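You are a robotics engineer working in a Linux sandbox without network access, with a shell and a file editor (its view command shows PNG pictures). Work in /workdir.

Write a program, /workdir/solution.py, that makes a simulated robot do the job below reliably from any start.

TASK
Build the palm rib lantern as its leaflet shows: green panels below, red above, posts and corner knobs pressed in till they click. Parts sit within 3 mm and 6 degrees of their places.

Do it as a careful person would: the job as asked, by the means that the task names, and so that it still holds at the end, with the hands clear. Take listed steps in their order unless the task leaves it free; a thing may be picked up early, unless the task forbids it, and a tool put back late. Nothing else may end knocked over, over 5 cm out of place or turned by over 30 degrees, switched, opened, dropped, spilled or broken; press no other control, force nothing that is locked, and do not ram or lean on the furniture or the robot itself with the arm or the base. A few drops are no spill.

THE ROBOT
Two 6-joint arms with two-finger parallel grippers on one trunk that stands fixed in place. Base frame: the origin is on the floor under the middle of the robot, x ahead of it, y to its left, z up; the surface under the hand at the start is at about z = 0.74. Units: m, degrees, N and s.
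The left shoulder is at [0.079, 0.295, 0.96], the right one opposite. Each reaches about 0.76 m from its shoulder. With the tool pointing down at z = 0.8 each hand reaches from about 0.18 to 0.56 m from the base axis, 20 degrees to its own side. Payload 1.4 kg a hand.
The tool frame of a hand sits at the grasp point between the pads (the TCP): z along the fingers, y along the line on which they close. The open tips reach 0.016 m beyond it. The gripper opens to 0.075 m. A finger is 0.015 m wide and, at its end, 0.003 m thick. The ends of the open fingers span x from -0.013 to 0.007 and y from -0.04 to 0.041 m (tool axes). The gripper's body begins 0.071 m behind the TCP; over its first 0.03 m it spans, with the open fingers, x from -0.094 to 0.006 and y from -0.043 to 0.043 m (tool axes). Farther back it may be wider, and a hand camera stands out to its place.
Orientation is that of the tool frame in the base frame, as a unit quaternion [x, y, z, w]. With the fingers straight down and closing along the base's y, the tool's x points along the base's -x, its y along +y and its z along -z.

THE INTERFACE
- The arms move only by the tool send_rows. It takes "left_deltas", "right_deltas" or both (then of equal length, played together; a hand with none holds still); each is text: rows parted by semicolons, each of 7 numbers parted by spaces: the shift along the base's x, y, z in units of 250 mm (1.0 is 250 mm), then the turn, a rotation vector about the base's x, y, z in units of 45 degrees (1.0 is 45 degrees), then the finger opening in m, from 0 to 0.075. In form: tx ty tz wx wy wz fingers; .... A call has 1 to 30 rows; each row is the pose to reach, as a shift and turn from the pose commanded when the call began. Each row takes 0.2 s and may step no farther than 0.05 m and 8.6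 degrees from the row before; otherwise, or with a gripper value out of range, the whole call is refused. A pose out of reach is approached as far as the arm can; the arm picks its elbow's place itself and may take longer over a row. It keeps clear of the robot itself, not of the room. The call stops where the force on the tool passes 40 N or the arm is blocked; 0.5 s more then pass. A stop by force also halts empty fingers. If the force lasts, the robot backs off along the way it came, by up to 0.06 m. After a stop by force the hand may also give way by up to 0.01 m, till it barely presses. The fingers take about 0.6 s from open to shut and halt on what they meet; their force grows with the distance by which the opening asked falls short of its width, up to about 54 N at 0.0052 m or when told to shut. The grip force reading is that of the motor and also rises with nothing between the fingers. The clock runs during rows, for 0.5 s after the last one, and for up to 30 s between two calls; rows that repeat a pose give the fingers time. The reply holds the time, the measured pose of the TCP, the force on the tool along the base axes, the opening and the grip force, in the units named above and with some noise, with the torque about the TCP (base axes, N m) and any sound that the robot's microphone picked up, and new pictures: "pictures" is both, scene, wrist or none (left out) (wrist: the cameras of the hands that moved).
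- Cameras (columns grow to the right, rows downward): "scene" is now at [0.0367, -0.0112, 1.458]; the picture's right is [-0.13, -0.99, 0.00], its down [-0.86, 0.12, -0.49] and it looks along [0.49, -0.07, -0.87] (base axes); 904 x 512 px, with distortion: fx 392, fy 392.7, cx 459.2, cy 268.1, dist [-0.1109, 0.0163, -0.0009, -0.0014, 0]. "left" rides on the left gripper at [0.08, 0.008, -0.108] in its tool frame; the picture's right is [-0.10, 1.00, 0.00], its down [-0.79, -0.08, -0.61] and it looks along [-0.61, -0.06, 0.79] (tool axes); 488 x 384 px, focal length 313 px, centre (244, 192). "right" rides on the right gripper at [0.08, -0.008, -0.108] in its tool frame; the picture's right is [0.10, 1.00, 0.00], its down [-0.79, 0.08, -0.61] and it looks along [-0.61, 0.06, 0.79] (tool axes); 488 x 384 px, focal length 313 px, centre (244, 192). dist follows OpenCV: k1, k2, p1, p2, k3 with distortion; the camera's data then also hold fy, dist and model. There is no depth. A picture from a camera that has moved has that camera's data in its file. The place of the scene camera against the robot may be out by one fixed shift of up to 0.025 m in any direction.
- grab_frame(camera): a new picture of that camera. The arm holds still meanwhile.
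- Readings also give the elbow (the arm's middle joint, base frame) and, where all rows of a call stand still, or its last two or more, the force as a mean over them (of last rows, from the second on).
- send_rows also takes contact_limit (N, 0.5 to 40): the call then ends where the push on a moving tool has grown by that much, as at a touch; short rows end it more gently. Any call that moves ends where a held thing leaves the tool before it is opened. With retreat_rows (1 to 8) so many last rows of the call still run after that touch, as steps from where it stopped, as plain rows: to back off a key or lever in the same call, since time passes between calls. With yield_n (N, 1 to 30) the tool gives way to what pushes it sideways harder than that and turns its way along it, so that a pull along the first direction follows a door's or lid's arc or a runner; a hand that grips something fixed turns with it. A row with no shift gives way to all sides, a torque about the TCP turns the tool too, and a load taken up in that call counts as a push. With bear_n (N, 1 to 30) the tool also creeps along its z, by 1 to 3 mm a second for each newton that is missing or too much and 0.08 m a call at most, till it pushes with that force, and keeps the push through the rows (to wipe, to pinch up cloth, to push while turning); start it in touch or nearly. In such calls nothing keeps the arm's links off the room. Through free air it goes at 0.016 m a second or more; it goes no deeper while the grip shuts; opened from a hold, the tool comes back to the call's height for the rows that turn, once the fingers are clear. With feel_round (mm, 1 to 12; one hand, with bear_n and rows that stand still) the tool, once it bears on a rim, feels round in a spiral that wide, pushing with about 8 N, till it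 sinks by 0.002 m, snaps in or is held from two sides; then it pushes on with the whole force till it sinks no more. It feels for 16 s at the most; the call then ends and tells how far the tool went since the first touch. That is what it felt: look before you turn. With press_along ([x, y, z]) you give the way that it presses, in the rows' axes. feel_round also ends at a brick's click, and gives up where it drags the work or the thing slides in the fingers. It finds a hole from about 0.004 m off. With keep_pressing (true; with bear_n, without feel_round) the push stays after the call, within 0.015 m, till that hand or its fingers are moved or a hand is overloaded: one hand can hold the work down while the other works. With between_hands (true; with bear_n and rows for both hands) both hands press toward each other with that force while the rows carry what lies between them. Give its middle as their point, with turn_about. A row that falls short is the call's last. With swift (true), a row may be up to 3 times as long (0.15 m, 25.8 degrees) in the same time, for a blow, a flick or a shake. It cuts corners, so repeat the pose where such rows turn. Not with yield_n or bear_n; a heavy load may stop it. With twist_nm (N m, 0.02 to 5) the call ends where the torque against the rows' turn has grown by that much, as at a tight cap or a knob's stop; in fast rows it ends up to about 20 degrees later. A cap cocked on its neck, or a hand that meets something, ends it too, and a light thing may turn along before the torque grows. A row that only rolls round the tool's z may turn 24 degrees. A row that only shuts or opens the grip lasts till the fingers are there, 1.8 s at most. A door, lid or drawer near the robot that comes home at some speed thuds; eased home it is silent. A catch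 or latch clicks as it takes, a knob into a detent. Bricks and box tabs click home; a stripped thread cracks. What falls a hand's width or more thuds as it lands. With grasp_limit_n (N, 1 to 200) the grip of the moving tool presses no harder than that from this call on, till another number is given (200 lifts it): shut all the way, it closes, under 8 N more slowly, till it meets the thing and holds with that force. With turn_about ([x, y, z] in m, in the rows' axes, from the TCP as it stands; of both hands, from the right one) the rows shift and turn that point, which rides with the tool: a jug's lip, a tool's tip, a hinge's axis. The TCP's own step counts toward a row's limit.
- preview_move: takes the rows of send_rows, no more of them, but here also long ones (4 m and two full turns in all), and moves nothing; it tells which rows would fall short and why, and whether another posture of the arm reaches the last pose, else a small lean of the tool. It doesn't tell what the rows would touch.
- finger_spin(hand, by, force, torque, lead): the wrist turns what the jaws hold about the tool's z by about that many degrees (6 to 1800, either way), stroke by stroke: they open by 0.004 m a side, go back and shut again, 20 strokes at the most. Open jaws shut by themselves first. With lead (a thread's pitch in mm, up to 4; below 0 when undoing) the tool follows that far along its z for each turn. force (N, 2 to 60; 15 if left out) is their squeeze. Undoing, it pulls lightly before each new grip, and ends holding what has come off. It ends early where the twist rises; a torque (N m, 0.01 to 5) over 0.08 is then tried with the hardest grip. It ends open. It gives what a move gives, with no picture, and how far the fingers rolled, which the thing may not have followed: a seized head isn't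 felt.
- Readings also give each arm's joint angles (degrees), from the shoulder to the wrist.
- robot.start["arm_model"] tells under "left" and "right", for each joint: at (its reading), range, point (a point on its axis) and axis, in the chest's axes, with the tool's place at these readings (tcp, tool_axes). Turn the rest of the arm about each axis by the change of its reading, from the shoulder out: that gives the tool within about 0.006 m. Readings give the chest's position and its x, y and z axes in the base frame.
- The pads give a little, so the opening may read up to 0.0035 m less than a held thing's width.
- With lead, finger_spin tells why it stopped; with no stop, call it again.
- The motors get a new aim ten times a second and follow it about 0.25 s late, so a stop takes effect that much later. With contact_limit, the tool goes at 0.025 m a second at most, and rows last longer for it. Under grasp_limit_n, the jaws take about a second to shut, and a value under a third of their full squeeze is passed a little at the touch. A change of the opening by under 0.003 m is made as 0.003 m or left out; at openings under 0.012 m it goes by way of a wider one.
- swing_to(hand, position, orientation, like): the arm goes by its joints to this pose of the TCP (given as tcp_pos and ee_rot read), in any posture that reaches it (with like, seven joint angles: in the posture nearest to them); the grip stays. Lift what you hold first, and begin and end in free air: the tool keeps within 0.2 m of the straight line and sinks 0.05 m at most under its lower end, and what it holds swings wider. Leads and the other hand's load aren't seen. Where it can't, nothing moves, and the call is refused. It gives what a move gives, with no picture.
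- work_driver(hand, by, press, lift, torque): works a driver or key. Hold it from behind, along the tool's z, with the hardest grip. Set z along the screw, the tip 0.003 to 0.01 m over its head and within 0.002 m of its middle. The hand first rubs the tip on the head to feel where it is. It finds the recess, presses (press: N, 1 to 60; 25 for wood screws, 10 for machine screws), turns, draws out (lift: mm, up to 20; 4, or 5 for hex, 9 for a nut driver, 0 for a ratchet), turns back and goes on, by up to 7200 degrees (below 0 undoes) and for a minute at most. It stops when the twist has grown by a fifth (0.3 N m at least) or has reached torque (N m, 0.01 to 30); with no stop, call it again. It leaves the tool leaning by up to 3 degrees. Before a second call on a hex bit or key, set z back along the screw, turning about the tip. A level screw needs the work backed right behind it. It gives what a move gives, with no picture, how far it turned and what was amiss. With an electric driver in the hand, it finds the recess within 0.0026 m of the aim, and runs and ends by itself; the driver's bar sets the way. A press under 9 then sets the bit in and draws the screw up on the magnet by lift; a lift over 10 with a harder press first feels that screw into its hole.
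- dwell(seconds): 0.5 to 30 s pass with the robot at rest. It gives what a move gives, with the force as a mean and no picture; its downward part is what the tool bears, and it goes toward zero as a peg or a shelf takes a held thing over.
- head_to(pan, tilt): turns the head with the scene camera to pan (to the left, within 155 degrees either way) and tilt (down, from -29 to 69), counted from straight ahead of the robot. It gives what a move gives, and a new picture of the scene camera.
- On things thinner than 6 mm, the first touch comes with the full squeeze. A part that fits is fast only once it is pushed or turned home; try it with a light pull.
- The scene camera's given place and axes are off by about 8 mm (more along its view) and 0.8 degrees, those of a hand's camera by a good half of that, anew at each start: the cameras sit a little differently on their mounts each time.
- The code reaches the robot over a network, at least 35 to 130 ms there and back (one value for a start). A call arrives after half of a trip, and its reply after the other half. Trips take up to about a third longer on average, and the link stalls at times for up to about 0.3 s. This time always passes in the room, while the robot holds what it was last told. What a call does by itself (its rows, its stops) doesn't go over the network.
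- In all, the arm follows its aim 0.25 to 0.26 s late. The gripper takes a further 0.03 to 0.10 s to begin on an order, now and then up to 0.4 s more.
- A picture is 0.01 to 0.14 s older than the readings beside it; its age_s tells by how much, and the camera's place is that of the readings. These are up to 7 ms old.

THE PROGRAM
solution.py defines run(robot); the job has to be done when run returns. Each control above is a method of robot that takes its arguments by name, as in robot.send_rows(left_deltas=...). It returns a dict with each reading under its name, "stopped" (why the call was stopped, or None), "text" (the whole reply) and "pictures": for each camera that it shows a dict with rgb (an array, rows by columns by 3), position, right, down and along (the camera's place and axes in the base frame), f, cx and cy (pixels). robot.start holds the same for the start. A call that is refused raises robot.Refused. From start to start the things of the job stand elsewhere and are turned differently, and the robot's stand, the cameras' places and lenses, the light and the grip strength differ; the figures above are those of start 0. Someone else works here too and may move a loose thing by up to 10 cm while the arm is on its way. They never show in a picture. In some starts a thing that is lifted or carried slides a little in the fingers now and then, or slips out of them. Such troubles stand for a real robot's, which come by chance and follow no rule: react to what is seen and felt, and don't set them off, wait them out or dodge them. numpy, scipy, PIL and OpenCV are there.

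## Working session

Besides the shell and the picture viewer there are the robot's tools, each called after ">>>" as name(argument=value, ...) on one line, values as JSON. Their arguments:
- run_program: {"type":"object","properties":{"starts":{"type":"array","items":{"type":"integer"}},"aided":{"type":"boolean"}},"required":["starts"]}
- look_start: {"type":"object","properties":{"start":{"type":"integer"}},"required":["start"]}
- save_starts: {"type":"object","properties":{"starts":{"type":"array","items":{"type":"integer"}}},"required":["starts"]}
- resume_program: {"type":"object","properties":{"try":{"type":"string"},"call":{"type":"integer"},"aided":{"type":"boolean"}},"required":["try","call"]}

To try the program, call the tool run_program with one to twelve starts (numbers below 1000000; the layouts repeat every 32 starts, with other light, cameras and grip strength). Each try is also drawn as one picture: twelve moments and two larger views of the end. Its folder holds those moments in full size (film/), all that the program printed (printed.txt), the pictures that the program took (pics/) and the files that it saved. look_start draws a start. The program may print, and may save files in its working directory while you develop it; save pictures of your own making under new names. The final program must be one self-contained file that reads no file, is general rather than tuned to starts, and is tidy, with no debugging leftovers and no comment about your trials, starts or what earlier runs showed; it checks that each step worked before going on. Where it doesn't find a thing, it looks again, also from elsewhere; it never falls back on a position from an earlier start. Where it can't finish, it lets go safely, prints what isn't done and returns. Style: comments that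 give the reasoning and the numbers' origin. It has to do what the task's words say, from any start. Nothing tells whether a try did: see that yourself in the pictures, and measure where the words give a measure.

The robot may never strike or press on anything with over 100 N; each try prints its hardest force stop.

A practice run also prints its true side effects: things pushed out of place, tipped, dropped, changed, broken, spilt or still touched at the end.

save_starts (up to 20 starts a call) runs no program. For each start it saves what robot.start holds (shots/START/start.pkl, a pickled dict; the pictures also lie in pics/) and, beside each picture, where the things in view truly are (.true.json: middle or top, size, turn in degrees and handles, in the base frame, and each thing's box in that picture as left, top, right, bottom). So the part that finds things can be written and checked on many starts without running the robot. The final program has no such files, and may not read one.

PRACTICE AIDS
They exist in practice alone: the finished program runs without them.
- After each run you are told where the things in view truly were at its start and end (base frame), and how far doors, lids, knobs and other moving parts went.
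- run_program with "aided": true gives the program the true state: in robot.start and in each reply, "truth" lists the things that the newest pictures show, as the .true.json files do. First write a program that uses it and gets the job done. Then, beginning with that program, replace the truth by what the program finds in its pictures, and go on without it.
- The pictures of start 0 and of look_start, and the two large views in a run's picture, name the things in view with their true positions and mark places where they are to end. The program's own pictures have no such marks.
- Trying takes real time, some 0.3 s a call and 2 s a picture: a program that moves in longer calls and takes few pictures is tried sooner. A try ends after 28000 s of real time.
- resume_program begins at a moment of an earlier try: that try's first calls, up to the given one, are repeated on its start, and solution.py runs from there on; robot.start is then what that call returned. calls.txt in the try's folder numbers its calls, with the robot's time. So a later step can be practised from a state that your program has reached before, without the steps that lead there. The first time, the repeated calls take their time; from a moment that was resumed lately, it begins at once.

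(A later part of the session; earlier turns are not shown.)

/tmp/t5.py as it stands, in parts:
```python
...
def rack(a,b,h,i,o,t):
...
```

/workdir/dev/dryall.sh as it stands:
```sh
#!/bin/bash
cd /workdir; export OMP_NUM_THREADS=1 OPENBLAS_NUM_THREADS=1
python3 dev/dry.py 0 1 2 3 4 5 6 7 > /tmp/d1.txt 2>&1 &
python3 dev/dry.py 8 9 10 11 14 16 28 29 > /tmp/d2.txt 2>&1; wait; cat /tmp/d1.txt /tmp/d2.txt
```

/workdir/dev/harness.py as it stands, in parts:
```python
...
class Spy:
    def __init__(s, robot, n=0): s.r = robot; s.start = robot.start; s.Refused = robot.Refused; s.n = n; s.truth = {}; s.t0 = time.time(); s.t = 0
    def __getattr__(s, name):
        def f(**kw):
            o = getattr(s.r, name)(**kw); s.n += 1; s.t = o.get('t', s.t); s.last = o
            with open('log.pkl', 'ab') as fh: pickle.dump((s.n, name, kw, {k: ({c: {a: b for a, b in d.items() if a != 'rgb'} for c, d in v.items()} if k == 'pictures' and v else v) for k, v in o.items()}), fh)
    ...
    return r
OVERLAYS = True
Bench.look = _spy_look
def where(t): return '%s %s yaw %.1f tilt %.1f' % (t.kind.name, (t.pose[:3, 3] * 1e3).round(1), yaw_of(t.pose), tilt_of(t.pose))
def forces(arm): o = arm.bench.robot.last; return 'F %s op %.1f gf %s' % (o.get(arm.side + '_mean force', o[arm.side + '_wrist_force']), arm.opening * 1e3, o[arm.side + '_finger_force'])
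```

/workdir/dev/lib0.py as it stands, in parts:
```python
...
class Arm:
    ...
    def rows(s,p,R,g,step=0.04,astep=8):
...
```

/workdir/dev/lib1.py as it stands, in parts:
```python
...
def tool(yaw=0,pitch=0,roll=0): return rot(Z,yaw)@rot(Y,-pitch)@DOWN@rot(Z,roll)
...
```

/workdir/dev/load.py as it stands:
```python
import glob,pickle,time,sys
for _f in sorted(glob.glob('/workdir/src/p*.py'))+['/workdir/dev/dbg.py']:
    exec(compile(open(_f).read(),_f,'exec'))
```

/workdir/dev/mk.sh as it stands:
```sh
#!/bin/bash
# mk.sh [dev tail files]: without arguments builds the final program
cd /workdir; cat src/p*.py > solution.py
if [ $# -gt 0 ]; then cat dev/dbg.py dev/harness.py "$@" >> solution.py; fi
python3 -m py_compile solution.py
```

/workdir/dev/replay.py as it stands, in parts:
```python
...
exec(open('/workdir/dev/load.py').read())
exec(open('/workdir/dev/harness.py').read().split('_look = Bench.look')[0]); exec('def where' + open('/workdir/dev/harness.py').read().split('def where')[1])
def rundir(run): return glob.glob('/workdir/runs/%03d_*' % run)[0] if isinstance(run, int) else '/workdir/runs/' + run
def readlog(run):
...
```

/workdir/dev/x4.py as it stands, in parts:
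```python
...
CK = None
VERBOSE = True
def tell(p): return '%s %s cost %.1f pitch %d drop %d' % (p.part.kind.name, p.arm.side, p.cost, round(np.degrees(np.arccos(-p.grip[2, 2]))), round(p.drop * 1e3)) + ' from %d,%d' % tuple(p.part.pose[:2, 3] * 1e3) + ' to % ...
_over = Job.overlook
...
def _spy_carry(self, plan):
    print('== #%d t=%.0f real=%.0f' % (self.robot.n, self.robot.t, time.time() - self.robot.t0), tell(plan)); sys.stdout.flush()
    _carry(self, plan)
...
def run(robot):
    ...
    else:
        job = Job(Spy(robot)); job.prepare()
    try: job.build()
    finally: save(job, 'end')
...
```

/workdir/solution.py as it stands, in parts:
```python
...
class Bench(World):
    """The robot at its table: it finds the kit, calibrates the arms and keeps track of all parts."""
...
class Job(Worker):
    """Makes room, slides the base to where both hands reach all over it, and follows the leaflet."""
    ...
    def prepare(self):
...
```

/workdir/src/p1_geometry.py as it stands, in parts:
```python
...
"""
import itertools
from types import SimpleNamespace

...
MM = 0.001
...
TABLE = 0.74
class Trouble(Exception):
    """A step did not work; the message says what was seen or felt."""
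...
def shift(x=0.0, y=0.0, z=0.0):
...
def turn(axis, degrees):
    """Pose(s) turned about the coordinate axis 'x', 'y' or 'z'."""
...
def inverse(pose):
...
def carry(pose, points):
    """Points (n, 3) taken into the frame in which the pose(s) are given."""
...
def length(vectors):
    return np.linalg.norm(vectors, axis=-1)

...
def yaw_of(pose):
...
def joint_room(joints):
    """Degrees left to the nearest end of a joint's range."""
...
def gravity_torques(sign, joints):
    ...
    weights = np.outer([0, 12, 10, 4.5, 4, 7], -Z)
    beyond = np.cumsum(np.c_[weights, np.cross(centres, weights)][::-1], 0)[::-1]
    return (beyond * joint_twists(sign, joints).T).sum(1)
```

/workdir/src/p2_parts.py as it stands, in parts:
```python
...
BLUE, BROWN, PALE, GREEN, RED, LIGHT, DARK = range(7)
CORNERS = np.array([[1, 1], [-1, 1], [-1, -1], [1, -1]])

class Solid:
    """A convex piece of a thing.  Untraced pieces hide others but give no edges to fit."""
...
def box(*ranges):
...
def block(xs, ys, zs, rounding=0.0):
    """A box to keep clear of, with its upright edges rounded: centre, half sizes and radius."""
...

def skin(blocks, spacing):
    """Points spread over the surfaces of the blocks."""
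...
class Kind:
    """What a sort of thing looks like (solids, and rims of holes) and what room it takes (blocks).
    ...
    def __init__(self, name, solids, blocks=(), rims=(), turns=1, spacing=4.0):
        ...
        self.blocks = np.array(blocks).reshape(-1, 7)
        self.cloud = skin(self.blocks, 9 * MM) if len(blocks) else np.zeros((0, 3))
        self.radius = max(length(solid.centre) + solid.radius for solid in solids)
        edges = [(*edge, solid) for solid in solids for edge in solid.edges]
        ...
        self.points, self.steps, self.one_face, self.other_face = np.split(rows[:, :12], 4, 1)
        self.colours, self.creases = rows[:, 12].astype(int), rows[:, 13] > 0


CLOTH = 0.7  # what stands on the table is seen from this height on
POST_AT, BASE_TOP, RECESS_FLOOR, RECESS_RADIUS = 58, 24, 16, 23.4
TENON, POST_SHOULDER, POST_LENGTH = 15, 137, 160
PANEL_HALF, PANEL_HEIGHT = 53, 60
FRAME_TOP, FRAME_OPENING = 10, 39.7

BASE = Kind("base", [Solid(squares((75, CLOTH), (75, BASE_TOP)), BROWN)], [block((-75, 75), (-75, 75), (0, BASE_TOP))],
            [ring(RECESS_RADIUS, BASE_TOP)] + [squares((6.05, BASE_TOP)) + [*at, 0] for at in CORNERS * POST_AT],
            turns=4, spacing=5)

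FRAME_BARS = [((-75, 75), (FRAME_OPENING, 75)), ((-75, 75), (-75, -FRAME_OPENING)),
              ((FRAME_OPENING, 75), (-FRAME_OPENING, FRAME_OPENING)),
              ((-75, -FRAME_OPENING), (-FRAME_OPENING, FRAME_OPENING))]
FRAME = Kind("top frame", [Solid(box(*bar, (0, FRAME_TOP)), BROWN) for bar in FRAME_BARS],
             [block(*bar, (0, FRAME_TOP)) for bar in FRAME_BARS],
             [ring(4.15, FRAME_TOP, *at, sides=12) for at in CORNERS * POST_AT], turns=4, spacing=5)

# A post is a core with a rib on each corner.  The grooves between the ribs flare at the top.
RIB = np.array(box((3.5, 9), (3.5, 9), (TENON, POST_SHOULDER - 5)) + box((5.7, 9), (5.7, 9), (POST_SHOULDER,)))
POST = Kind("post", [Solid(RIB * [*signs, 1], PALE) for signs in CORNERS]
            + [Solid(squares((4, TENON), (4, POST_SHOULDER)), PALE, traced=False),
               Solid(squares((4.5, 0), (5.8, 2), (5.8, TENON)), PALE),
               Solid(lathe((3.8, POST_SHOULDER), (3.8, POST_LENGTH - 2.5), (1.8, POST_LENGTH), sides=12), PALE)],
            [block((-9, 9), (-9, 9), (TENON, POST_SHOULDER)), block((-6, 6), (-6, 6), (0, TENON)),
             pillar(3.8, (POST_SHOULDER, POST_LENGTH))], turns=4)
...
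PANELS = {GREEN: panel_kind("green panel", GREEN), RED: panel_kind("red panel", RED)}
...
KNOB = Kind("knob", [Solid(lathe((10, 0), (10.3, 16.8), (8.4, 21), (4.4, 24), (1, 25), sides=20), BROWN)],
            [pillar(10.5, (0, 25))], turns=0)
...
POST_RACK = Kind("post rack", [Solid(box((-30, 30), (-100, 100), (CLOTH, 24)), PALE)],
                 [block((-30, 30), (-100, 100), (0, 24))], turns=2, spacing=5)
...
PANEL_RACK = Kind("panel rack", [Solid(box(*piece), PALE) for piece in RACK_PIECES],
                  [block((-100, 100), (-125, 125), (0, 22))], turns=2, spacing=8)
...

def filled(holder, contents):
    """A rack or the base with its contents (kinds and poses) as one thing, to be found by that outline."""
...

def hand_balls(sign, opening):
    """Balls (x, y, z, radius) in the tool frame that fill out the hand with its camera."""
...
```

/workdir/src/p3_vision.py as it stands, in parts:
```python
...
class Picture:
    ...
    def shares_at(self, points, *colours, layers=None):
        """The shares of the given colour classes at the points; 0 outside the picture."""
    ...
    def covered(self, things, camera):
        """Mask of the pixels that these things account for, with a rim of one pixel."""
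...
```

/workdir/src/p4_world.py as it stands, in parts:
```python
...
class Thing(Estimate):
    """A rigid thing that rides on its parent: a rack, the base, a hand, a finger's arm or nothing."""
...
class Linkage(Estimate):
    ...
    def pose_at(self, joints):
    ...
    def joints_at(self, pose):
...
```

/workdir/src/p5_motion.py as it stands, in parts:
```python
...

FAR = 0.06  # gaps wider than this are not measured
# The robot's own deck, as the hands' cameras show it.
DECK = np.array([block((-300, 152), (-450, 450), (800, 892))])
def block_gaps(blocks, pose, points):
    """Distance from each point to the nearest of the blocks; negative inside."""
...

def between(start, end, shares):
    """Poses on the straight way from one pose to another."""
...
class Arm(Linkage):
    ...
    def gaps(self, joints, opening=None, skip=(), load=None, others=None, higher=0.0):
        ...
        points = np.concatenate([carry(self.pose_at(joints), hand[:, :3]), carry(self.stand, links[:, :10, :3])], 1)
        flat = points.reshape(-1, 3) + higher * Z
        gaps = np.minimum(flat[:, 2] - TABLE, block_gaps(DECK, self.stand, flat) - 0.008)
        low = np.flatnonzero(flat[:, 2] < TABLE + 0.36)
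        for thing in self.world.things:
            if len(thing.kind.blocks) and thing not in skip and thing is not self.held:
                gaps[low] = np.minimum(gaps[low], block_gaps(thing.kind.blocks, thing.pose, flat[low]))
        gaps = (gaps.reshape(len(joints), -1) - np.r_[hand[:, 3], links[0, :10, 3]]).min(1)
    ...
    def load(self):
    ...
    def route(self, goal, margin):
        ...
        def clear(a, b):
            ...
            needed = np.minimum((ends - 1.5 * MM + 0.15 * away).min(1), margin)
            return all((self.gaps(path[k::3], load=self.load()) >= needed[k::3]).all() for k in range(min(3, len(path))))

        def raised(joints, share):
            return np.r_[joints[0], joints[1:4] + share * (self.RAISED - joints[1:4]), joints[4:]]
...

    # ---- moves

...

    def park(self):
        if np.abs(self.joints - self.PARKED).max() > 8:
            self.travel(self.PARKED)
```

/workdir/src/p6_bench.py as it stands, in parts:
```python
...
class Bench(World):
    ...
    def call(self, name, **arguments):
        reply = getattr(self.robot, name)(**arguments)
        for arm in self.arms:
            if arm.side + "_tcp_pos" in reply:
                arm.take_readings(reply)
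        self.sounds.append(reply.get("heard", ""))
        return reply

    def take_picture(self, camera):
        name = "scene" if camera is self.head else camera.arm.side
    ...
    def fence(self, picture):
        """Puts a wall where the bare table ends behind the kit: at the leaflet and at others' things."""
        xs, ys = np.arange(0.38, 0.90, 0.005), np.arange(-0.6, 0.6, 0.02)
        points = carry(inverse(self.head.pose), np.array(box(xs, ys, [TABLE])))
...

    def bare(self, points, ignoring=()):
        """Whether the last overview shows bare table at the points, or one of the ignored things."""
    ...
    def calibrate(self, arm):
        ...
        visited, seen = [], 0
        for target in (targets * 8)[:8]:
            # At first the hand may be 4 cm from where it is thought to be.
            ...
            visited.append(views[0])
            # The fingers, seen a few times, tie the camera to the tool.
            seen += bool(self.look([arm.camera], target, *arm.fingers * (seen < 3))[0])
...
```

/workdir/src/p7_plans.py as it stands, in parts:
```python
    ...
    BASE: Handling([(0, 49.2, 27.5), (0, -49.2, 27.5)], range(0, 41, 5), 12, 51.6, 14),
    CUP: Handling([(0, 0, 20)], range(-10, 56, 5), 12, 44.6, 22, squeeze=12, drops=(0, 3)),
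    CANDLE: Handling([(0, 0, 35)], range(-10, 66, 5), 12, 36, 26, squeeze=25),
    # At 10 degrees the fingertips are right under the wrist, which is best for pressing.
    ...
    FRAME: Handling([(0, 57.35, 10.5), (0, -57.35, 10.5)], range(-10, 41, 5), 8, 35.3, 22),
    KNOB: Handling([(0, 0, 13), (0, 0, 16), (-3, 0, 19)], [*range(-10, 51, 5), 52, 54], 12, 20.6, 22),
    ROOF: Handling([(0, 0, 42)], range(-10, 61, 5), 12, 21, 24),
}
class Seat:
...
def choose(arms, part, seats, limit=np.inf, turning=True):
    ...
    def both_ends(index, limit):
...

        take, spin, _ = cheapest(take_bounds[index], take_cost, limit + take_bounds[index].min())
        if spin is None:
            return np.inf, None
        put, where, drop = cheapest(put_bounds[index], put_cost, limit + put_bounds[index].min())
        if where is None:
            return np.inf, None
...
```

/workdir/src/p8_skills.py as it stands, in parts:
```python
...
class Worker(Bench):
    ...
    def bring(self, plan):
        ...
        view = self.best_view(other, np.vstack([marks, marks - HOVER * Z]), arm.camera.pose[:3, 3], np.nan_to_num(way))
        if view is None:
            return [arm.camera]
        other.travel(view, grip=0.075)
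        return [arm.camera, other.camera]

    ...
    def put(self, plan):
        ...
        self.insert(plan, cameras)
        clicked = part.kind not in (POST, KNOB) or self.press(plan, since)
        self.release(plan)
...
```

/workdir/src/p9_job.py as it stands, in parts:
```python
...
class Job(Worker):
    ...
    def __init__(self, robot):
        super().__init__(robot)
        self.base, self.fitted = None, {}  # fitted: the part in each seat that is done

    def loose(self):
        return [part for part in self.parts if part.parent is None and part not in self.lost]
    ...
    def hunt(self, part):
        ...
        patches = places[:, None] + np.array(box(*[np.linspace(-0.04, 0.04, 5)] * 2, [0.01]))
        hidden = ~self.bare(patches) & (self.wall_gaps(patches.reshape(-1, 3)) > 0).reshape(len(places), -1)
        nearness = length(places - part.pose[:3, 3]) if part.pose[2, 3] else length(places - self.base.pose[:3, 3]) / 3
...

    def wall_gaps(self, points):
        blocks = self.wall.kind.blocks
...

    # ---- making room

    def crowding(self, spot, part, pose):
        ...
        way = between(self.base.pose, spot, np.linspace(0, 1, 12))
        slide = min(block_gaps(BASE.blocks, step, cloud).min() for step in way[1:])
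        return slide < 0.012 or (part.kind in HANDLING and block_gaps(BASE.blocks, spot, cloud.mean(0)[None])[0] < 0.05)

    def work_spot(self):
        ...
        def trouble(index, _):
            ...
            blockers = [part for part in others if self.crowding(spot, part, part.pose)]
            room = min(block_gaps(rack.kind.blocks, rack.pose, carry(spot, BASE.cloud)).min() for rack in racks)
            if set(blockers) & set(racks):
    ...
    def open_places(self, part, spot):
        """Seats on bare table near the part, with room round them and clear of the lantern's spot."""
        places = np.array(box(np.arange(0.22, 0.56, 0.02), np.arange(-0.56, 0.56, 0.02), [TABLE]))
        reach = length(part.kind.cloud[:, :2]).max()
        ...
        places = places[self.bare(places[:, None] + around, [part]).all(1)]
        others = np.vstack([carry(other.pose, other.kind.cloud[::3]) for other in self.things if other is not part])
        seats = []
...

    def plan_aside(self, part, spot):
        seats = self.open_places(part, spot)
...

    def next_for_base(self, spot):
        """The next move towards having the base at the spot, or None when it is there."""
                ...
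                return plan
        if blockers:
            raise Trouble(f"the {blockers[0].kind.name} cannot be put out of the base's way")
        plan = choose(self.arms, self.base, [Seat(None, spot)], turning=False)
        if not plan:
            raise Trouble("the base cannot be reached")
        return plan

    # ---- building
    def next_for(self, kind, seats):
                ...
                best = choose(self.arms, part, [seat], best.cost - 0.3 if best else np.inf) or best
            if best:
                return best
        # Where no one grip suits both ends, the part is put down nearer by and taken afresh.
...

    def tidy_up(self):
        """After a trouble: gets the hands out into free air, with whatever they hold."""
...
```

```bash
cd /workdir; export OMP_NUM_THREADS=1 OPENBLAS_NUM_THREADS=1; ls runs/028_start0 | grep step | head -30 | tr '\n' ' '; cat > /tmp/t1.py <<'E'
exec(open('/workdir/dev/replay.py').read())
b=load('/workdir/runs/028_start0/ck_0146_step.pkl',Fake); a=b.arms[0]
print(a.joints,a.other.joints,a.opening,a.gaps(a.joints),a.apart(a.joints[None]))
for h in (.01,.02,.04,.08,.12):
    j=a.joints_at(shift(z=h)@a.pose); print(h,joint_room(j),a.gaps(j),a.apart(j[None]))
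for t in b.things:
    g=a.gaps(a.joints,skip=[u for u in b.things if u is not t])[0]
    if g<.03: print(t.kind.name,g)
t0=time.time()
try: print(a.route(a.PARKED,.03))
except Trouble as e: print(e)
print(time.time()-t0)
E
python3 /tmp/t1.py
```

```text
ck_0039_step.pkl ck_0067_step.pkl ck_0082_step.pkl ck_0084_step.pkl ck_0113_step.pkl ck_0116_step.pkl ck_0146_step.pkl ck_0150_step.pkl ck_0154_step.pkl ck_0189_step.pkl ck_0224_step.pkl ck_0259_step.pkl ck_0294_step.pkl ck_0298_step.pkl ck_0332_step.pkl ck_0369_step.pkl ck_0403_step.pkl ck_0440_step.pkl ck_0444_step.pkl ck_0478_step.pkl ck_0515_step.pkl ck_0550_step.pkl ck_0587_step.pkl ck_0591_step.pkl ck_0623_step.pkl ck_0627_step.pkl ck_0658_step.pkl ck_0693_step.pkl ck_0726_step.pkl ck_0759_step.pkl [45.28 37.96 86.55 46.81 89.56  1.72] [ 27.29 -10.79 140.26  32.58  57.86 -66.21] 0.0438 [0.02] [0.03]
0.01 39.290764376689495 [0.02] [0.02]
0.02 37.3556741065796 [0.02] [0.02]
0.04 33.388809554259325 [0.02] [0.02]
0.08 25.02147489491746 [0.02] [0.02]
0.12 15.870112241322204 [0.03] [0.03]
finger 0.026768780757527897
finger 0.026768780757527897
finger 0.026768780757527897
finger 0.026768780757527897
panel rack 0.026768780757527897
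red panel 0.026768780757527897
green panel 0.026768780757527897
green panel 0.026768780757527897
red panel 0.026768780757527897
green panel 0.026768780757527897
red panel 0.026768780757527897
red panel 0.026768780757527897
green panel 0.026768780757527897
post rack 0.026768780757527897
post 0.026768780757527897
post 0.026768780757527897
post 0.026768780757527897
post 0.026768780757527897
top frame 0.026768780757527897
base 0.026768780757527897
roof 0.026768780757527897
candle 0.017738917427733324
cup 0.026768780757527897
knob 0.026768780757527897
knob 0.026768780757527897
knob 0.026768780757527897
knob 0.026768780757527897
wall 0.026768780757527897
no clear way for the left arm
1.1122303009033203
```

```bash
cd /workdir; export OMP_NUM_THREADS=1 OPENBLAS_NUM_THREADS=1; cat > /tmp/t1.py <<'E'
exec(open('/workdir/dev/replay.py').read())
log=readlog('028_start2')
for t in log[4][2]['truth']: print({k:v for k,v in t.items() if k!='box'})
b=load('/workdir/runs/028_start0/ck_0146_step.pkl',Fake)
print(len(hand_balls(1,.04)),b.covariance.shape,len(b.wall.kind.blocks),len(b.wall.kind.cloud))
E
python3 /tmp/t1.py | cut -c1-250; cat shots/3/pics/000_scene.true.json | head -c 1500
```

```text
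{'name': 'lantern base', 'centre': [0.561, 0.137, 0.752], 'size': [0.15, 0.15, 0.024], 'yaw': -172.0, 'tilt': 0, 'foot_top_z': [0.74, 0.764]}
{'name': 'candle cup', 'centre': [0.381, 0.231, 0.751], 'size': [0.045, 0.045, 0.022], 'yaw': 104.0, 'tilt': 0, 'foot_top_z': [0.74, 0.762]}
{'name': 'battery candle', 'centre': [0.517, -0.238, 0.771], 'size': [0.036, 0.036, 0.062], 'yaw': 69.0, 'tilt': 0, 'foot_top_z': [0.74, 0.802]}
{'name': 'green woven panel', 'centre': [0.435, 0.419, 0.776], 'size': [0.106, 0.006, 0.06], 'yaw': -90.0, 'tilt': 0, 'foot_top_z': [0.746, 0.806]}
{'name': 'green woven panel', 'centre': [0.485, 0.291, 0.776], 'size': [0.106, 0.006, 0.06], 'yaw': -90.0, 'tilt': 0, 'foot_top_z': [0.746, 0.806]}
{'name': 'green woven panel', 'centre': [0.585, 0.419, 0.776], 'size': [0.106, 0.006, 0.06], 'yaw': -90.0, 'tilt': 0, 'foot_top_z': [0.746, 0.806]}
{'name': 'green woven panel', 'centre': [0.535, 0.291, 0.776], 'size': [0.106, 0.006, 0.06], 'yaw': -90.0, 'tilt': 0, 'foot_top_z': [0.746, 0.806]}
{'name': 'red woven panel', 'centre': [0.485, 0.419, 0.776], 'size': [0.106, 0.006, 0.06], 'yaw': -90.0, 'tilt': 0, 'foot_top_z': [0.746, 0.806]}
{'name': 'red woven panel', 'centre': [0.435, 0.291, 0.776], 'size': [0.106, 0.006, 0.06], 'yaw': -90.0, 'tilt': 0, 'foot_top_z': [0.746, 0.806]}
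{'name': 'red woven panel', 'centre': [0.535, 0.419, 0.776], 'size': [0.106, 0.006, 0.06], 'yaw': -90.0, 'tilt': 0, 'foot_top_z': [0.746, 0.806]}
{'name': 'red woven panel', 'centre': [0.585, 0.291, 0.776], 'size': [0.106, 0.006, 0.06], 'yaw': -90.0, 'tilt': 0, 'foot_top_z': [0.746, 0.806]}
{'name': 'top frame', 'centre': [0.394, -0.188, 0.745], 'size': [0.15, 0.15, 0.01], 'yaw': 174.0, 'tilt': 0, 'foot_top_z': [0.74, 0.75]}
{'name': 'lantern roof', 'centre': [0.57, -0.331, 0.765], 'size': [0.09, 0.09, 0.05], 'yaw': -78.0, 'tilt': 0, 'foot_top_z': [0.74, 0.79]}
{'name': 'grooved post', 'centre': [0.6, -0.085, 0.829], 'size': [0.018, 0.018, 0.16], 'yaw': -90.0, 'tilt': 0, 'foot_top_z': [0.749, 0.909]}
{'name': 'corner knob', 'centre': [0.513, -0.111, 0.752], 'size': [0.021, 0.021, 0.025], 'yaw': 40.0, 'tilt': 0, 'foot_top_z': [0.74, 0.765]}
{'name': 'grooved post', 'centre': [0.6, -0.135, 0.829], 'size': [0.018, 0.018, 0.16], 'yaw': -90.0, 'tilt': 0, 'foot_top_z': [0.749, 0.909]}
679 (246, 246) 36 37224
{"time_s": 0.0, "things": [{"name": "lantern base", "centre": [0.491, 0.181, 0.752], "size": [0.15, 0.15, 0.024], "yaw": -90.0, "tilt": 0, "foot_top_z": [0.74, 0.764], "box": [329, 229, 426, 313]}, {"name": "candle cup", "centre": [0.641, 0.194, 0.751], "size": [0.045, 0.045, 0.022], "yaw": -81.0, "tilt": 0, "foot_top_z": [0.74, 0.762], "box": [376, 195, 399, 219]}, {"name": "battery candle", "centre": [0.368, 0.188, 0.771], "size": [0.036, 0.036, 0.062], "yaw": 141.0, "tilt": 0, "foot_top_z": [0.74, 0.802], "box": [348, 312, 373, 342]}, {"name": "green woven panel", "centre": [0.435, 0.469, 0.776], "size": [0.106, 0.006, 0.06], "yaw": -90.0, "tilt": 0, "foot_top_z": [0.746, 0.806], "box": [181, 260, 248, 283]}, {"name": "green woven panel", "centre": [0.485, 0.341, 0.776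], "size": [0.106, 0.006, 0.06], "yaw": -90.0, "tilt": 0, "foot_top_z": [0.746, 0.806], "box": [257, 243, 323, 266]}, {"name": "green woven panel", "centre": [0.585, 0.469, 0.776], "size": [0.106, 0.006, 0.06], "yaw": -90.0, "tilt": 0, "foot_top_z": [0.746, 0.806], "box": [246, 199, 260, 217]}, {"name": "green woven panel", "centre": [0.535, 0.341, 0.776], "size": [0.106, 0.006, 0.06], "yaw": -90.0, "tilt": 0, "foot_top_z": [0.746, 0.806], "box": [277, 222, 329, 244]}, {"name": "red woven panel", "centre": [0.485, 0.469, 0.776], "size": [0.106, 0.006, 0.06], "yaw": -90.0, "tilt": 0, "foot_top_z": [0.746, 0.806], "box": [211, 239, 258, 260]}, {"name": "red woven panel", "centre": [0.435, 0.341, 0.776], "size":
```

```bash
cd /workdir; export OMP_NUM_THREADS=1 OPENBLAS_NUM_THREADS=1; cat > dev/ed.py <<'E'
def sub(f,a,b):
    f=f if '/' in f else __import__('glob').glob('/workdir/src/%s_*.py'%f)[0]
    s=open(f).read(); assert s.count(a)==1,(f,a,s.count(a)); open(f,'w').write(s.replace(a,b))
def cut(f,a,z,b):
    """replaces from the start of a up to (not including) z"""
    f=f if '/' in f else __import__('glob').glob('/workdir/src/%s_*.py'%f)[0]
    s=open(f).read(); assert s.count(a)==1,(f,a,s.count(a)); i=s.index(a); j=s.index(z,i+1) if z else len(s); open(f,'w').write(s[:i]+b+s[j:])
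E
python3 - <<'E'
exec(open('/workdir/dev/ed.py').read())
sub('p1','import itertools\n','import functools\nimport itertools\n')
sub('p1','    return np.linalg.norm(vectors, axis=-1)','    return np.sqrt(np.einsum("...i,...i", vectors, vectors))')
sub('p2','''        self.cloud = skin(self.blocks, 9 * MM) if len(blocks) else np.zeros((0, 3))
''','')
sub('p2','''        self.colours, self.creases = rows[:, 12].astype(int), rows[:, 13] > 0
''','''        self.colours, self.creases = rows[:, 12].astype(int), rows[:, 13] > 0

    @functools.cached_property
    def cloud(self):
        return skin(self.blocks, 9 * MM)

    @functools.cached_property
    def bounds(self):
        """The corners of a box round all the blocks."""
        centres, halves = self.blocks[:, :3], self.blocks[:, 3:6]
        return np.array(box(*zip((centres - halves).min(0), (centres + halves).max(0))))

    def gaps(self, pose, points):
        """Distance from each point to the blocks at this pose; negative inside, infinite far away."""
        gaps, near = np.full(len(points), np.inf), np.arange(len(points))
        for column, corners in zip(points.T, carry(pose, self.bounds).T):
            near = near[np.abs(column[near] - corners.mean()) < np.ptp(corners) / 2 + FAR]
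            if not len(near):
                return gaps
        local = carry(inverse(pose), points[near]).T
        least = gaps[near]
        for row in self.blocks:
            x, y, z = np.abs(local - row[:3, None]) - (row[3:6] - [row[6], row[6], 0])[:, None]
            least = np.minimum(least, beyond(beyond(x, y) - row[6], z))
        gaps[near] = least
        return gaps
''')
sub('p2','''def skin(blocks''','''def beyond(a, b):
    """The signed distance to a corner, from the signed distances to its two sides."""
    return np.where(np.minimum(a, b) > 0, np.sqrt(a * a + b * b), np.maximum(a, b))


def skin(blocks''')
sub('p2','CORNERS = np.array','FAR = 0.06  # gaps wider than this are not measured\nCORNERS = np.array')
sub('p2','''def hand_balls(''','''@functools.lru_cache(64)
def hand_balls(''')
sub('p2','''def filled(holder''','''def obstacle(name, blocks):
    """Something that is only to be kept clear of."""
    return Kind(name, [Solid(box((0, 1), (0, 1), (-9, -8)), LIGHT, traced=False)], blocks)


# The robot's own deck, as the hands' cameras show it, and the room that the whole lantern will take.
DECK = obstacle("deck", [block((-300, 152), (-450, 450), (800, 892))])
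LANTERN = obstacle("lantern", [block((-75, 75), (-75, 75), (0, 181))])


def filled(holder''')
sub('p1','''    beyond = np.cumsum(np.c_[weights, np.cross(centres, weights)][::-1], 0)[::-1]
    return (beyond *''','''    carried = np.cumsum(np.c_[weights, np.cross(centres, weights)][::-1], 0)[::-1]
    return (carried *''')
cut('p5','FAR = 0.06','def between','')
sub('p5','''        gaps = np.minimum(flat[:, 2] - TABLE, block_gaps(DECK, self.stand, flat) - 0.008)
        low = np.flatnonzero(flat[:, 2] < TABLE + 0.36)
''','''        gaps = np.minimum(flat[:, 2] - TABLE, DECK.gaps(self.stand, flat) - 0.008)
''')
sub('p5','gaps[low] = np.minimum(gaps[low], block_gaps(thing.kind.blocks, thing.pose, flat[low]))','gaps = np.minimum(gaps, thing.kind.gaps(thing.pose, flat))')
sub('p5','flat = points.reshape(-1, 3) + higher * Z','flat = np.asfortranarray(points.reshape(-1, 3) + higher * Z)')
cut('p5','        def raised(joints, share):','    # ---- moves','''        def onward(tree):
            """Steps to try from a tree of ways: up from its root at first, then at random from any end."""
            root = tree[0][0]
            for k in (1, 2, 3, 4):
                yield tree[0], self.joints_at(shift(z=0.04 * k) @ self.pose_at(root))
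                yield tree[0], np.r_[root[0], root[1:4] + k / 4 * (self.RAISED - root[1:4]), root[4:]]
            for _ in range(120):
                way = tree[rng.integers(len(tree))]
                step = rng.normal(0, [20, 12, 15, 20, 15, 25]) + np.r_[0, (self.RAISED - way[-1][1:4]) / 2, 0, 0]
                yield way, way[-1] + rng.uniform(0.15, 1) * step

        if clear(start, goal):
            return [goal]
        outs, ins, rng = [[start]], [[goal]], self.world.rng
        for steps in zip(onward(outs), onward(ins)):
            for (way, end), tree, others in zip(steps, (outs, ins), (ins, outs)):
                if joint_room(end) > 1 and clear(way[-1], end):
                    tree.append(way + [end])
                    for other in sorted(others, key=lambda other: length(other[-1] - end))[:3]:
                        if clear(end, other[-1]):
                            out, into = (tree[-1], other) if tree is outs else (other, tree[-1])
                            return out[1:] + into[::-1]
        if margin > 0.015:
            return self.route(goal, margin / 2)
        raise Trouble(f"no clear way for the {self.side} arm")

''')
sub('p5','''            return all((self.gaps(path[k::3], load=self.load()) >= needed[k::3]).all() for k in range(min(3, len(path))))''',
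'''            return all((self.gaps(path[k::5], load=self.load()) >= needed[k::5]).all() for k in (2, 0, 3, 1, 4) if k < len(path))''')

cut('p6','''        xs, ys = np.arange(0.38, 0.90''','    def bare(','''        xs, ys = np.arange(0.38, 0.90, 0.005), np.arange(-0.6, 0.6, 0.01)
        points = carry(inverse(self.head.pose), np.array(box(xs, ys, [TABLE])))
        layers = np.stack([picture.shares[BLUE], 1.0 - picture.covered(self.things, self.head.pose)])
        blue, shown = (share.reshape(len(xs), -1) for share in picture.shares_at(points, 0, 1, layers=layers))
        found = np.full(len(ys), len(xs) - 1)
        for i in range(len(xs) - 14, 3, -1):
            found[(blue[i - 4:i].mean(0) > 0.5) & ((shown * (1 - blue))[i:i + 14].mean(0) > 0.85)] = i
        # The posts hide stretches of the leaflet's foot: an end counts for 6 cm to either side, if no table shows there.
        nearest = [found[max(j - 6, 0):j + 7].min() for j in range(len(ys))]
        ends = [xs[i if blue[i:i + 10, j].mean() < 0.25 else found[j]] for j, i in enumerate(nearest)]
        blocks, first = [], 0
        for j in range(1, len(ys) + 1):
            if j == len(ys) or np.ptp(ends[first:j + 1]) > 0.012:
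                x, span = min(ends[first:j]) / MM, (ys[first] / MM - 5, ys[j - 1] / MM + 5)
                if x < 820:  # the leaflet leans back by more than 25 degrees
                    blocks += [block((x, x + 100), span, (0, 60)), block((x + 25, x + 125), span, (60, 280))]
                first = j
        kind = obstacle("wall", blocks or [block((900, 1000), (-600, 600), (0, 280))])
        self.wall = self.wall or Thing(self, kind, shift(z=TABLE), np.zeros(6))
        self.wall.kind = kind

''')
sub('p6','''        for arm in self.arms:
            arm.park()
        self.call("head_to"''','''        self.park()
        self.call("head_to"''')
sub('p6','''    def take_picture(self''','''    def park(self):
        """Swings the empty hands aside, the one with more room round it first."""
        for arm in sorted(self.arms, key=lambda arm: -arm.pose[1, 3] * arm.sign):
            if not arm.held:
                arm.park()

    def take_picture(self''')
sub('p6','the one with more room round it first','the outer one first')
cut('p6','''            # The fingers, seen a few times''',None,'''            self.shots = [(self.take_picture(arm.camera), arm.camera)]
            # The fingers, seen a few times, tie the camera to the tool.
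            for finger in arm.fingers * (seen < 3):
                self.fit_shots(finger)
            # All else rests on these fits, so only good ones are learnt from.
            if self.fit_shots(target, enough=0.85)[0] >= 0.85:
                seen += 1
                for thing in self.of_kind(BASE, FRAME, POST_RACK, PANEL_RACK):
                    if thing is not target and thing not in self.lost:
                        self.fit_shots(thing, enough=0.85, doubt=4)
                if seen >= 3:
                    self.search_picture(*self.shots[0], self.lost)
            if seen == 7:
                break
        if seen < 5:
            raise Trouble(f"the {arm.side} hand's camera does not find the kit")
''')
sub('p6','(targets * 8)[:8]','(targets * 10)[:10]')

sub('p7','CUP: Handling([(0, 0, 20)], range(-10, 56, 5)','CUP: Handling([(0, 0, 20)], range(-45, 56, 5)')
sub('p7','CANDLE: Handling([(0, 0, 35)], range(-10, 66, 5)','CANDLE: Handling([(0, 0, 35)], range(-45, 66, 5)')
sub('p7','[*range(-10, 51, 5), 52, 54]','[*range(-45, 51, 5), 52, 54]')
sub('p7','ROOF: Handling([(0, 0, 42)], range(-10, 61, 5)','ROOF: Handling([(0, 0, 42)], range(-45, 61, 5)')
sub('p7','''        take, spin, _ = cheapest(take_bounds[index], take_cost, limit + take_bounds[index].min())
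''','''        def sifted(bounds, poses, opening):
            """Rules out, all at once, the poses at which the hand would be inside something."""
            bounds, left = bounds.copy(), bounds < limit + bounds.min()
            if left.any():
                bounds[left] += np.where(arm.gaps(arm.joints_at(poses[left]), opening, [part], others=arm.PARKED) > 0, 0, np.inf)
            return bounds

        bounds = take_bounds[index] if held else sifted(take_bounds[index], takes[grip], handling.opening)
        take, spin, _ = cheapest(bounds, take_cost, limit + take_bounds[index].min())
''')
sub('p7','''        put, where, drop = cheapest(put_bounds[index], put_cost, limit + put_bounds[index].min())
''','''        bounds = sifted(put_bounds[index], shift(z=handling.drops[-1]) @ puts[grip], handling.width + 8 * MM)
        put, where, drop = cheapest(bounds, put_cost, limit + put_bounds[index].min())
''')

sub('p8','clicked = part.kind not in (POST, KNOB) or self.press(plan, since)','clicked = part.kind not in (POST, KNOB) or seat.parent not in self.of_kind(BASE) or self.press(plan, since)')
sub('p8','''        if view is None:
            return [arm.camera]
        other.travel(view, grip=0.075)
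''','''        if view is None:
            return [arm.camera]
        other.travel(view, grip=0.075)
''')

sub('p9','''        for arm in self.arms:
            if not arm.held:
                arm.park()
        self.overview''','''        self.park()
        self.overview''')
cut('p9','    def wall_gaps','    # ---- making room','')
sub('p9','self.wall_gaps(patches.reshape(-1, 3))','self.wall.kind.gaps(self.wall.pose, patches.reshape(-1, 3))')
sub('p9','block_gaps(BASE.blocks, step, cloud)','BASE.gaps(step, cloud)')
sub('p9','block_gaps(BASE.blocks, spot, cloud.mean(0)[None])','BASE.gaps(spot, cloud.mean(0)[None])')
sub('p9','block_gaps(rack.kind.blocks, rack.pose, carry(spot, BASE.cloud))','rack.kind.gaps(rack.pose, carry(spot, BASE.cloud))')
cut('p9','''        others = np.vstack([carry(other.pose''','    def plan_aside','''        room = np.min([other.kind.gaps(other.pose, (places[:, None] + around + 0.01 * Z).reshape(-1, 3)).reshape(len(places), -1).min(1)
                       for other in self.things if other is not part and len(other.kind.blocks)], 0)
        places = places[(room > max(0.013, 0.043 - reach)) & (length(places - spot[:3, 3]) > reach + 0.14)]
        seats = []
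        for place in places[np.argsort(length(places - part.pose[:3, 3]) + np.abs(places[:, 0] - 0.38))]:
            pose = shift(*place) @ turn("z", yaw_of(part.pose))
            if (len(seats) < 8 and all(length(place - seat.pose[:3, 3]) > 0.05 for seat in seats)
                    and not self.crowding(spot, part, pose)):
                seats.append(Seat(None, pose))
        return seats

''')
sub('p9','np.arange(0.22, 0.56, 0.02)','np.arange(0.26, 0.54, 0.02)')
sub('p9','''        if blockers:
            raise Trouble(f"the {blockers[0].kind.name} cannot be put out of the base's way")
''','''        if blockers:
            raise Trouble(f"the {blockers[0].kind.name} cannot be put out of the base's way")
        for part in self.loose():
            plan = part is not self.base and part.kind in HANDLING and self.shut_in(part, spot) and self.plan_aside(part, spot)
            if plan:
                return plan
''')
sub('p9','''    def next_for_base(''','''    def shut_in(self, part, spot):
        """Whether a lantern at the spot would keep the hands from the part."""
        if length(part.pose[:3, 3] - spot[:3, 3]) > 0.25:
            return False
        things = self.things
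        self.things = things + [SimpleNamespace(kind=LANTERN, pose=spot)]
        plan = choose(self.arms, part, [Seat(None, part.pose)])
        self.things = things
        return plan is None

    def next_for_base(''')
cut('p9','''            if best:
                return best''','    def tidy_up','''            if best and (best.cost < 9 or best.part.parent or best.part in self.fetched):
                return best
        # Where no one grip suits both ends, the part is put down nearer by and taken afresh.
        for part in parts:
            plan = kind not in (POST, *PANELS.values()) and self.plan_aside(part, self.base.pose)
            if plan:
                self.fetched.append(part)
                return plan
        if best:
            return best
        raise Trouble(f"no {kind.name} can be reached")

''')
sub('p9','''        self.base, self.fitted = None, {}  # fitted: the part in each seat that is done
''','''        self.base, self.fitted = None, {}  # fitted: the part in each seat that is done
        self.fetched = []
''')
E
grep -n block_gaps src/*.py dev/dbg.py dev/dry.py; time dev/dryall.sh | cut -c1-420
```

```text
0 2s rooR:0.2/10>500,-540 basL:0.2/10>340,0 cupL:0.1/10 canL:0.0/10 posR:0.6/20 posR:0.2/15 posR:0.4/15 posR:1.0/20 greL:1.7/25/d8 greL:1.5/20/d8 greL:2.7/25/d8 greL:1.9/25/d8 redL:1.3/25 redL:1.2/20 redL:1.6/25 redL:2.5/20 topR:1.0/5 knoL:0.4/15 knoR:0.1/15 knoL:0.1/10 knoR:2.6/35 rooR:0.3/15
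1 2s rooR:0.0/10>480,-560 knoL:0.0/10>300,160 basL:0.3/10>340,0 cupL:2.5/35/d3 canL:0.8/20 posR:0.6/20 posR:0.5/20 posR:0.2/15 posR:0.2/15 greL:1.9/25/d8 greL:1.4/20/d8 greL:2.1/25/d8 greL:2.3/20/d8 redL:1.4/25 redL:0.9/20 redL:1.7/25 redL:2.2/20 topR:1.1/5 knoL:0.2/10 knoR:0.2/15 knoR:1.3/25 knoR:1.7/30 rooR:0.3/15
2 1s knoR:0.0/10>380,-379 basL:0.4/15>360,0 cupL:0.1/10 canR:0.7/10 posR:1.3/25 posR:0.9/25 posR:1.7/30 posR:3.0/35 greL:2.2/25/d8 greL:1.5/20/d8 greL:3.9/25/d8 greL:2.7/20/d8 redL:1.6/30 redL:1.1/20 redL:2.0/30 redL:2.8/20 topR:1.2/5 knoR:0.4/20 knoR:0.1/15 knoR:6.4/45 rooR:0.5/15
3 3s rooR:0.1/10>540,-319 canL:0.0/10>340,300 knoL:0.0/10>340,380 knoR:0.0/10>320,-359 knoR:4.1/40>340,220 basL:0.2/10>350,0 cupL:1.6/30/d3 canL:0.0/10 posR:1.1/25 posR:1.7/30 posR:2.9/30 posR:4.3/40 greL:1.8/25/d8 greL:1.4/20/d8 greL:3.7/25/d8 greL:2.7/20/d8 redL:1.6/25 redL:0.8/20 redL:1.6/30 redL:2.6/20 topR:1.0/5 knoL:0.1/15 knoR:0.1/15 knoL:0.1/10 knoL:2.8/35 rooR:0.4/15
4 3s rooR:0.0/15>380,-540 knoR:0.0/10>320,-159 knoR:0.0/10>460,-119 knoL:0.0/10>380,220 basL:0.3/15>350,0 cupL:0.1/10 canL:0.0/10 posR:1.1/25 posR:1.7/30 posR:2.6/30 posR:4.0/35 greL:1.8/25/d8 greL:1.4/20/d8 greL:3.7/25/d8 greL:2.8/25/d8 redL:1.6/25 redL:0.8/20 redL:1.6/30 redL:2.6/20 topR:1.0/5 knoL:0.1/15 knoR:0.1/15 knoR:1.2/20 rooR:0.4/15
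5 2s rooR:0.0/10>440,-560 basL:0.3/10>340,15 cupL:0.4/10 canR:0.0/10 posR:0.5/15 posR:0.2/15 posR:0.2/15 posR:0.2/15 greL:1.7/25/d8 greL:1.3/20/d8 greL:2.2/25/d8 greL:1.5/20/d8 redR:0.8/30 redL:0.9/20 redL:1.6/25 redL:1.0/20 topR:1.2/5 knoR:0.4/20 knoR:0.1/15 knoR:3.0/35 knoR:8.8/30>260,-299 knoR:0.3/10 rooR:0.4/15
6 5s rooR:0.2/10>420,-560 canL:0.0/10>300,300 cupR:0.0/10>300,120 basR:0.4/15>320,-45 cupR:0.0/10 canL:0.0/10 posR:0.3/15 posR:0.2/15 posR:0.2/15 posR:0.3/15 greL:1.6/25/d8 greL:1.3/20/d8 greL:4.6/25/d8 greL:2.8/20/d8 redL:1.1/25 redL:1.5/25 redL:3.2/30 redL:1.0/20 topR:0.9/5 knoR:0.1/15 knoL:2.2/25 knoR:3.6/30 rooR:0.3/15
7 1s basR:0.3/10>340,-30 cupR:0.1/10 canR:0.0/10 posR:0.3/15 posR:0.2/15 posR:0.2/15 posR:0.2/15 greL:1.8/25/d8 greL:1.2/20/d8 greL:3.8/25/d8 greL:1.4/20/d8 redR:0.7/25 redL:0.8/20 redL:2.8/30 redL:1.0/20 topR:0.9/5 knoL:0.4/15 knoR:0.4/20 knoR:0.1/10 rooR:0.3/15
8 1s knoL:0.0/10>300,160 basL:0.3/10>350,0 cupL:0.1/10 canL:8.3/55 posR:1.1/25 posR:0.9/25 posR:0.9/20 posR:1.9/30 greL:2.1/25/d8 greL:1.3/20/d8 greL:3.5/25/d8 greL:2.9/20/d8 redL:1.6/25 redL:0.9/20 redL:2.8/25 redL:2.6/20 topR:1.0/5 knoL:0.2/10 knoR:0.1/15 knoR:0.1/15 knoR:5.2/45 rooR:0.4/15
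9 2s rooR:0.1/10>380,-459 basL:0.4/10>310,-15 cupL:0.1/10 canL:0.0/10 posR:0.5/20 posR:0.5/20 posR:0.3/15 posR:0.3/15 greL:1.6/25/d8 greL:1.4/20/d8 greL:2.7/25/d8 greL:2.2/20/d8 redL:1.2/25 redL:1.0/20 redL:1.9/30 redL:1.8/20 topR:0.8/5 knoL:0.2/10 knoR:0.1/10 knoR:0.8/5 rooR:0.2/15
10 2s rooR:0.1/10>380,-459 knoL:0.0/10>340,220 basL:0.1/10>340,30 cupL:0.1/10 canL:0.2/10 posR:0.6/20 posR:0.5/15 posR:0.2/15 posR:0.2/15 greL:1.5/25/d8 greL:1.4/20/d8 greL:1.8/25/d8 greL:1.1/20/d8 redL:1.4/25 redL:1.0/20 redL:1.0/25 redL:0.7/20 topR:1.4/5 knoL:0.1/10 knoR:1.6/10 knoR:7.7/52 rooR:0.4/15
11 3s rooR:0.1/10>500,-459 basL:0.4/10>340,-30 cupR:0.1/10 canL:0.0/10 posR:0.6/20 posR:0.4/20 posR:0.2/15 posR:0.3/15 greL:2.1/25/d8 greL:1.4/20/d8 greL:3.5/30/d24 greL:2.4/20/d8 redL:1.6/25 redL:1.0/20 redL:2.2/30 redL:2.2/20 topR:0.9/5 knoL:0.3/15 knoR:0.1/10 knoL:0.4/20 knoR:0.4/20 rooR:0.2/15
14 4s knoR:0.0/10>460,-399 cupL:9.2/25>300,500 knoR:0.5/20>540,-419 basL:0.2/10>320,45 cupL:0.1/10 canL:4.2/15 posR:0.5/20 posR:0.3/10 posR:0.1/10 posR:0.1/10 greL:1.7/20/d8 greL:1.3/20/d8 greL:1.6/20/d8 greL:2.6/10/d16 redL:1.3/25 redL:0.9/20 redL:1.2/20 redL:2.3/20 topR:1.3/5 knoL:0.5/20 knoR:0.1/15 knoR:0.1/15 knoR:0.1/10 rooL:2.0/20
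16 2s canR:0.0/10>380,-379 knoL:0.0/10>340,380 knoR:0.0/10>480,-79 basL:0.2/10>350,0 cupL:5.7/45/d3 canR:0.0/10 posR:1.1/25 posR:1.0/25 posR:1.7/30 posR:2.5/30 greL:1.9/25/d8 greL:1.6/20/d8 greL:3.5/25/d8 greL:2.9/20/d8 redL:1.5/25 redL:1.1/20 redL:2.0/30 redL:3.1/15 topR:1.0/5 knoL:0.1/15 knoR:0.2/10 knoL:2.6/35 !!no knob can be reached [[766.0, -273.0]] rooL:0.4/15
28 2s rooR:0.1/10>420,-560 cupL:0.0/10>340,300 knoL:1.5/25>380,200 knoL:0.0/15>300,160 basL:0.2/15>350,15 cupL:0.0/10 canL:0.0/10 posR:1.3/25 posR:1.7/30 posR:2.7/35 posR:4.2/40 greL:1.8/25/d8 greL:1.4/20/d8 greL:3.4/25/d8 greL:2.6/20/d8 redL:1.6/25 redL:0.8/20 redL:1.5/25 redL:2.6/20 topR:1.3/5 knoL:0.1/15 knoR:0.2/15 knoL:0.2/10 knoR:0.4/20 rooR:0.5/15
29 4s basL:0.3/10>360,45 cupL:0.6/20/d3 canL:1.2/5 posR:1.3/25 posR:0.3/10 posR:0.2/15 posR:0.2/10 greL:2.0/25/d8 greL:1.0/20/d8 greL:2.0/20/d8 greL:1.5/20/d8 redL:1.5/25 redL:1.1/15 redL:1.0/25 redL:1.1/20 topR:1.8/10 knoL:0.1/15 knoR:0.4/20 knoR:0.4/15 knoR:3.1/5 rooR:5.3/20>320,-159 rooL:0.8/20
real	2m11.855s
user	4m13.385s
sys	0m0.350s
```

```bash
cd /workdir; export OMP_NUM_THREADS=1 OPENBLAS_NUM_THREADS=1; python3 - <<'E'
exec(open('/workdir/dev/ed.py').read())
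sub('p9','best.cost < 9','best.cost < 5')
H='/workdir/dev/harness.py'
sub(H,'OVERLAYS = True','OVERLAYS = False')
sub(H,"o = getattr(s.r, name)(**kw); s.n += 1;","w0 = time.time(); o = getattr(s.r, name)(**kw); s.wait += time.time() - w0; s.n += 1;")
sub(H,"s.t0 = time.time(); s.t = 0","s.t0 = time.time(); s.t = 0; s.wait = 0")
sub(H,"""def where(t)""","""_fit = Bench.fit_shots
def _spy_fit(self, thing, **k):
    r = _fit(self, thing, **k)
    if k.get('enough') == 0.85 and 'doubt' not in k: print('  cal #%d %s %s %s' % (self.robot.n, self.shots[0][1].arm.side, thing.kind.name, r))
    return r
Bench.fit_shots = _spy_fit
def where(t)""")
X='/workdir/dev/x4.py'
sub(X,"""print('== #%d t=%.0f real=%.0f' % (self.robot.n, self.robot.t, time.time() - self.robot.t0), tell(plan))""","""print('== #%d t=%.0f real=%.0f wait=%.0f cpu=%.0f' % (self.robot.n, self.robot.t, time.time() - self.robot.t0, self.robot.wait, time.process_time()), tell(plan))""")
sub(X,"""        job = Job(Spy(robot)); job.prepare()
""","""        job = Job(Spy(robot)); job.prepare(); print(*[where(t) for t in job.loose()], 'lost', len(job.lost), sep='; ')
""")
sub(X,"VERBOSE = True","VERBOSE = True\nsys.stdout = open('dev.txt', 'w', buffering=1)")
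E
cat > /tmp/x.py <<'E'
import os
os.environ.setdefault
E
dev/mk.sh dev/x4.py; head -20 solution.py | grep -n import; env | grep -i thread
```

```text
10:import functools
11:import itertools
12:from types import SimpleNamespace
14:import cv2
15:import numpy as np
16:from scipy.spatial import ConvexHull
17:from scipy.spatial.transform import Rotation
OPENBLAS_NUM_THREADS=1
OMP_NUM_THREADS=1
```

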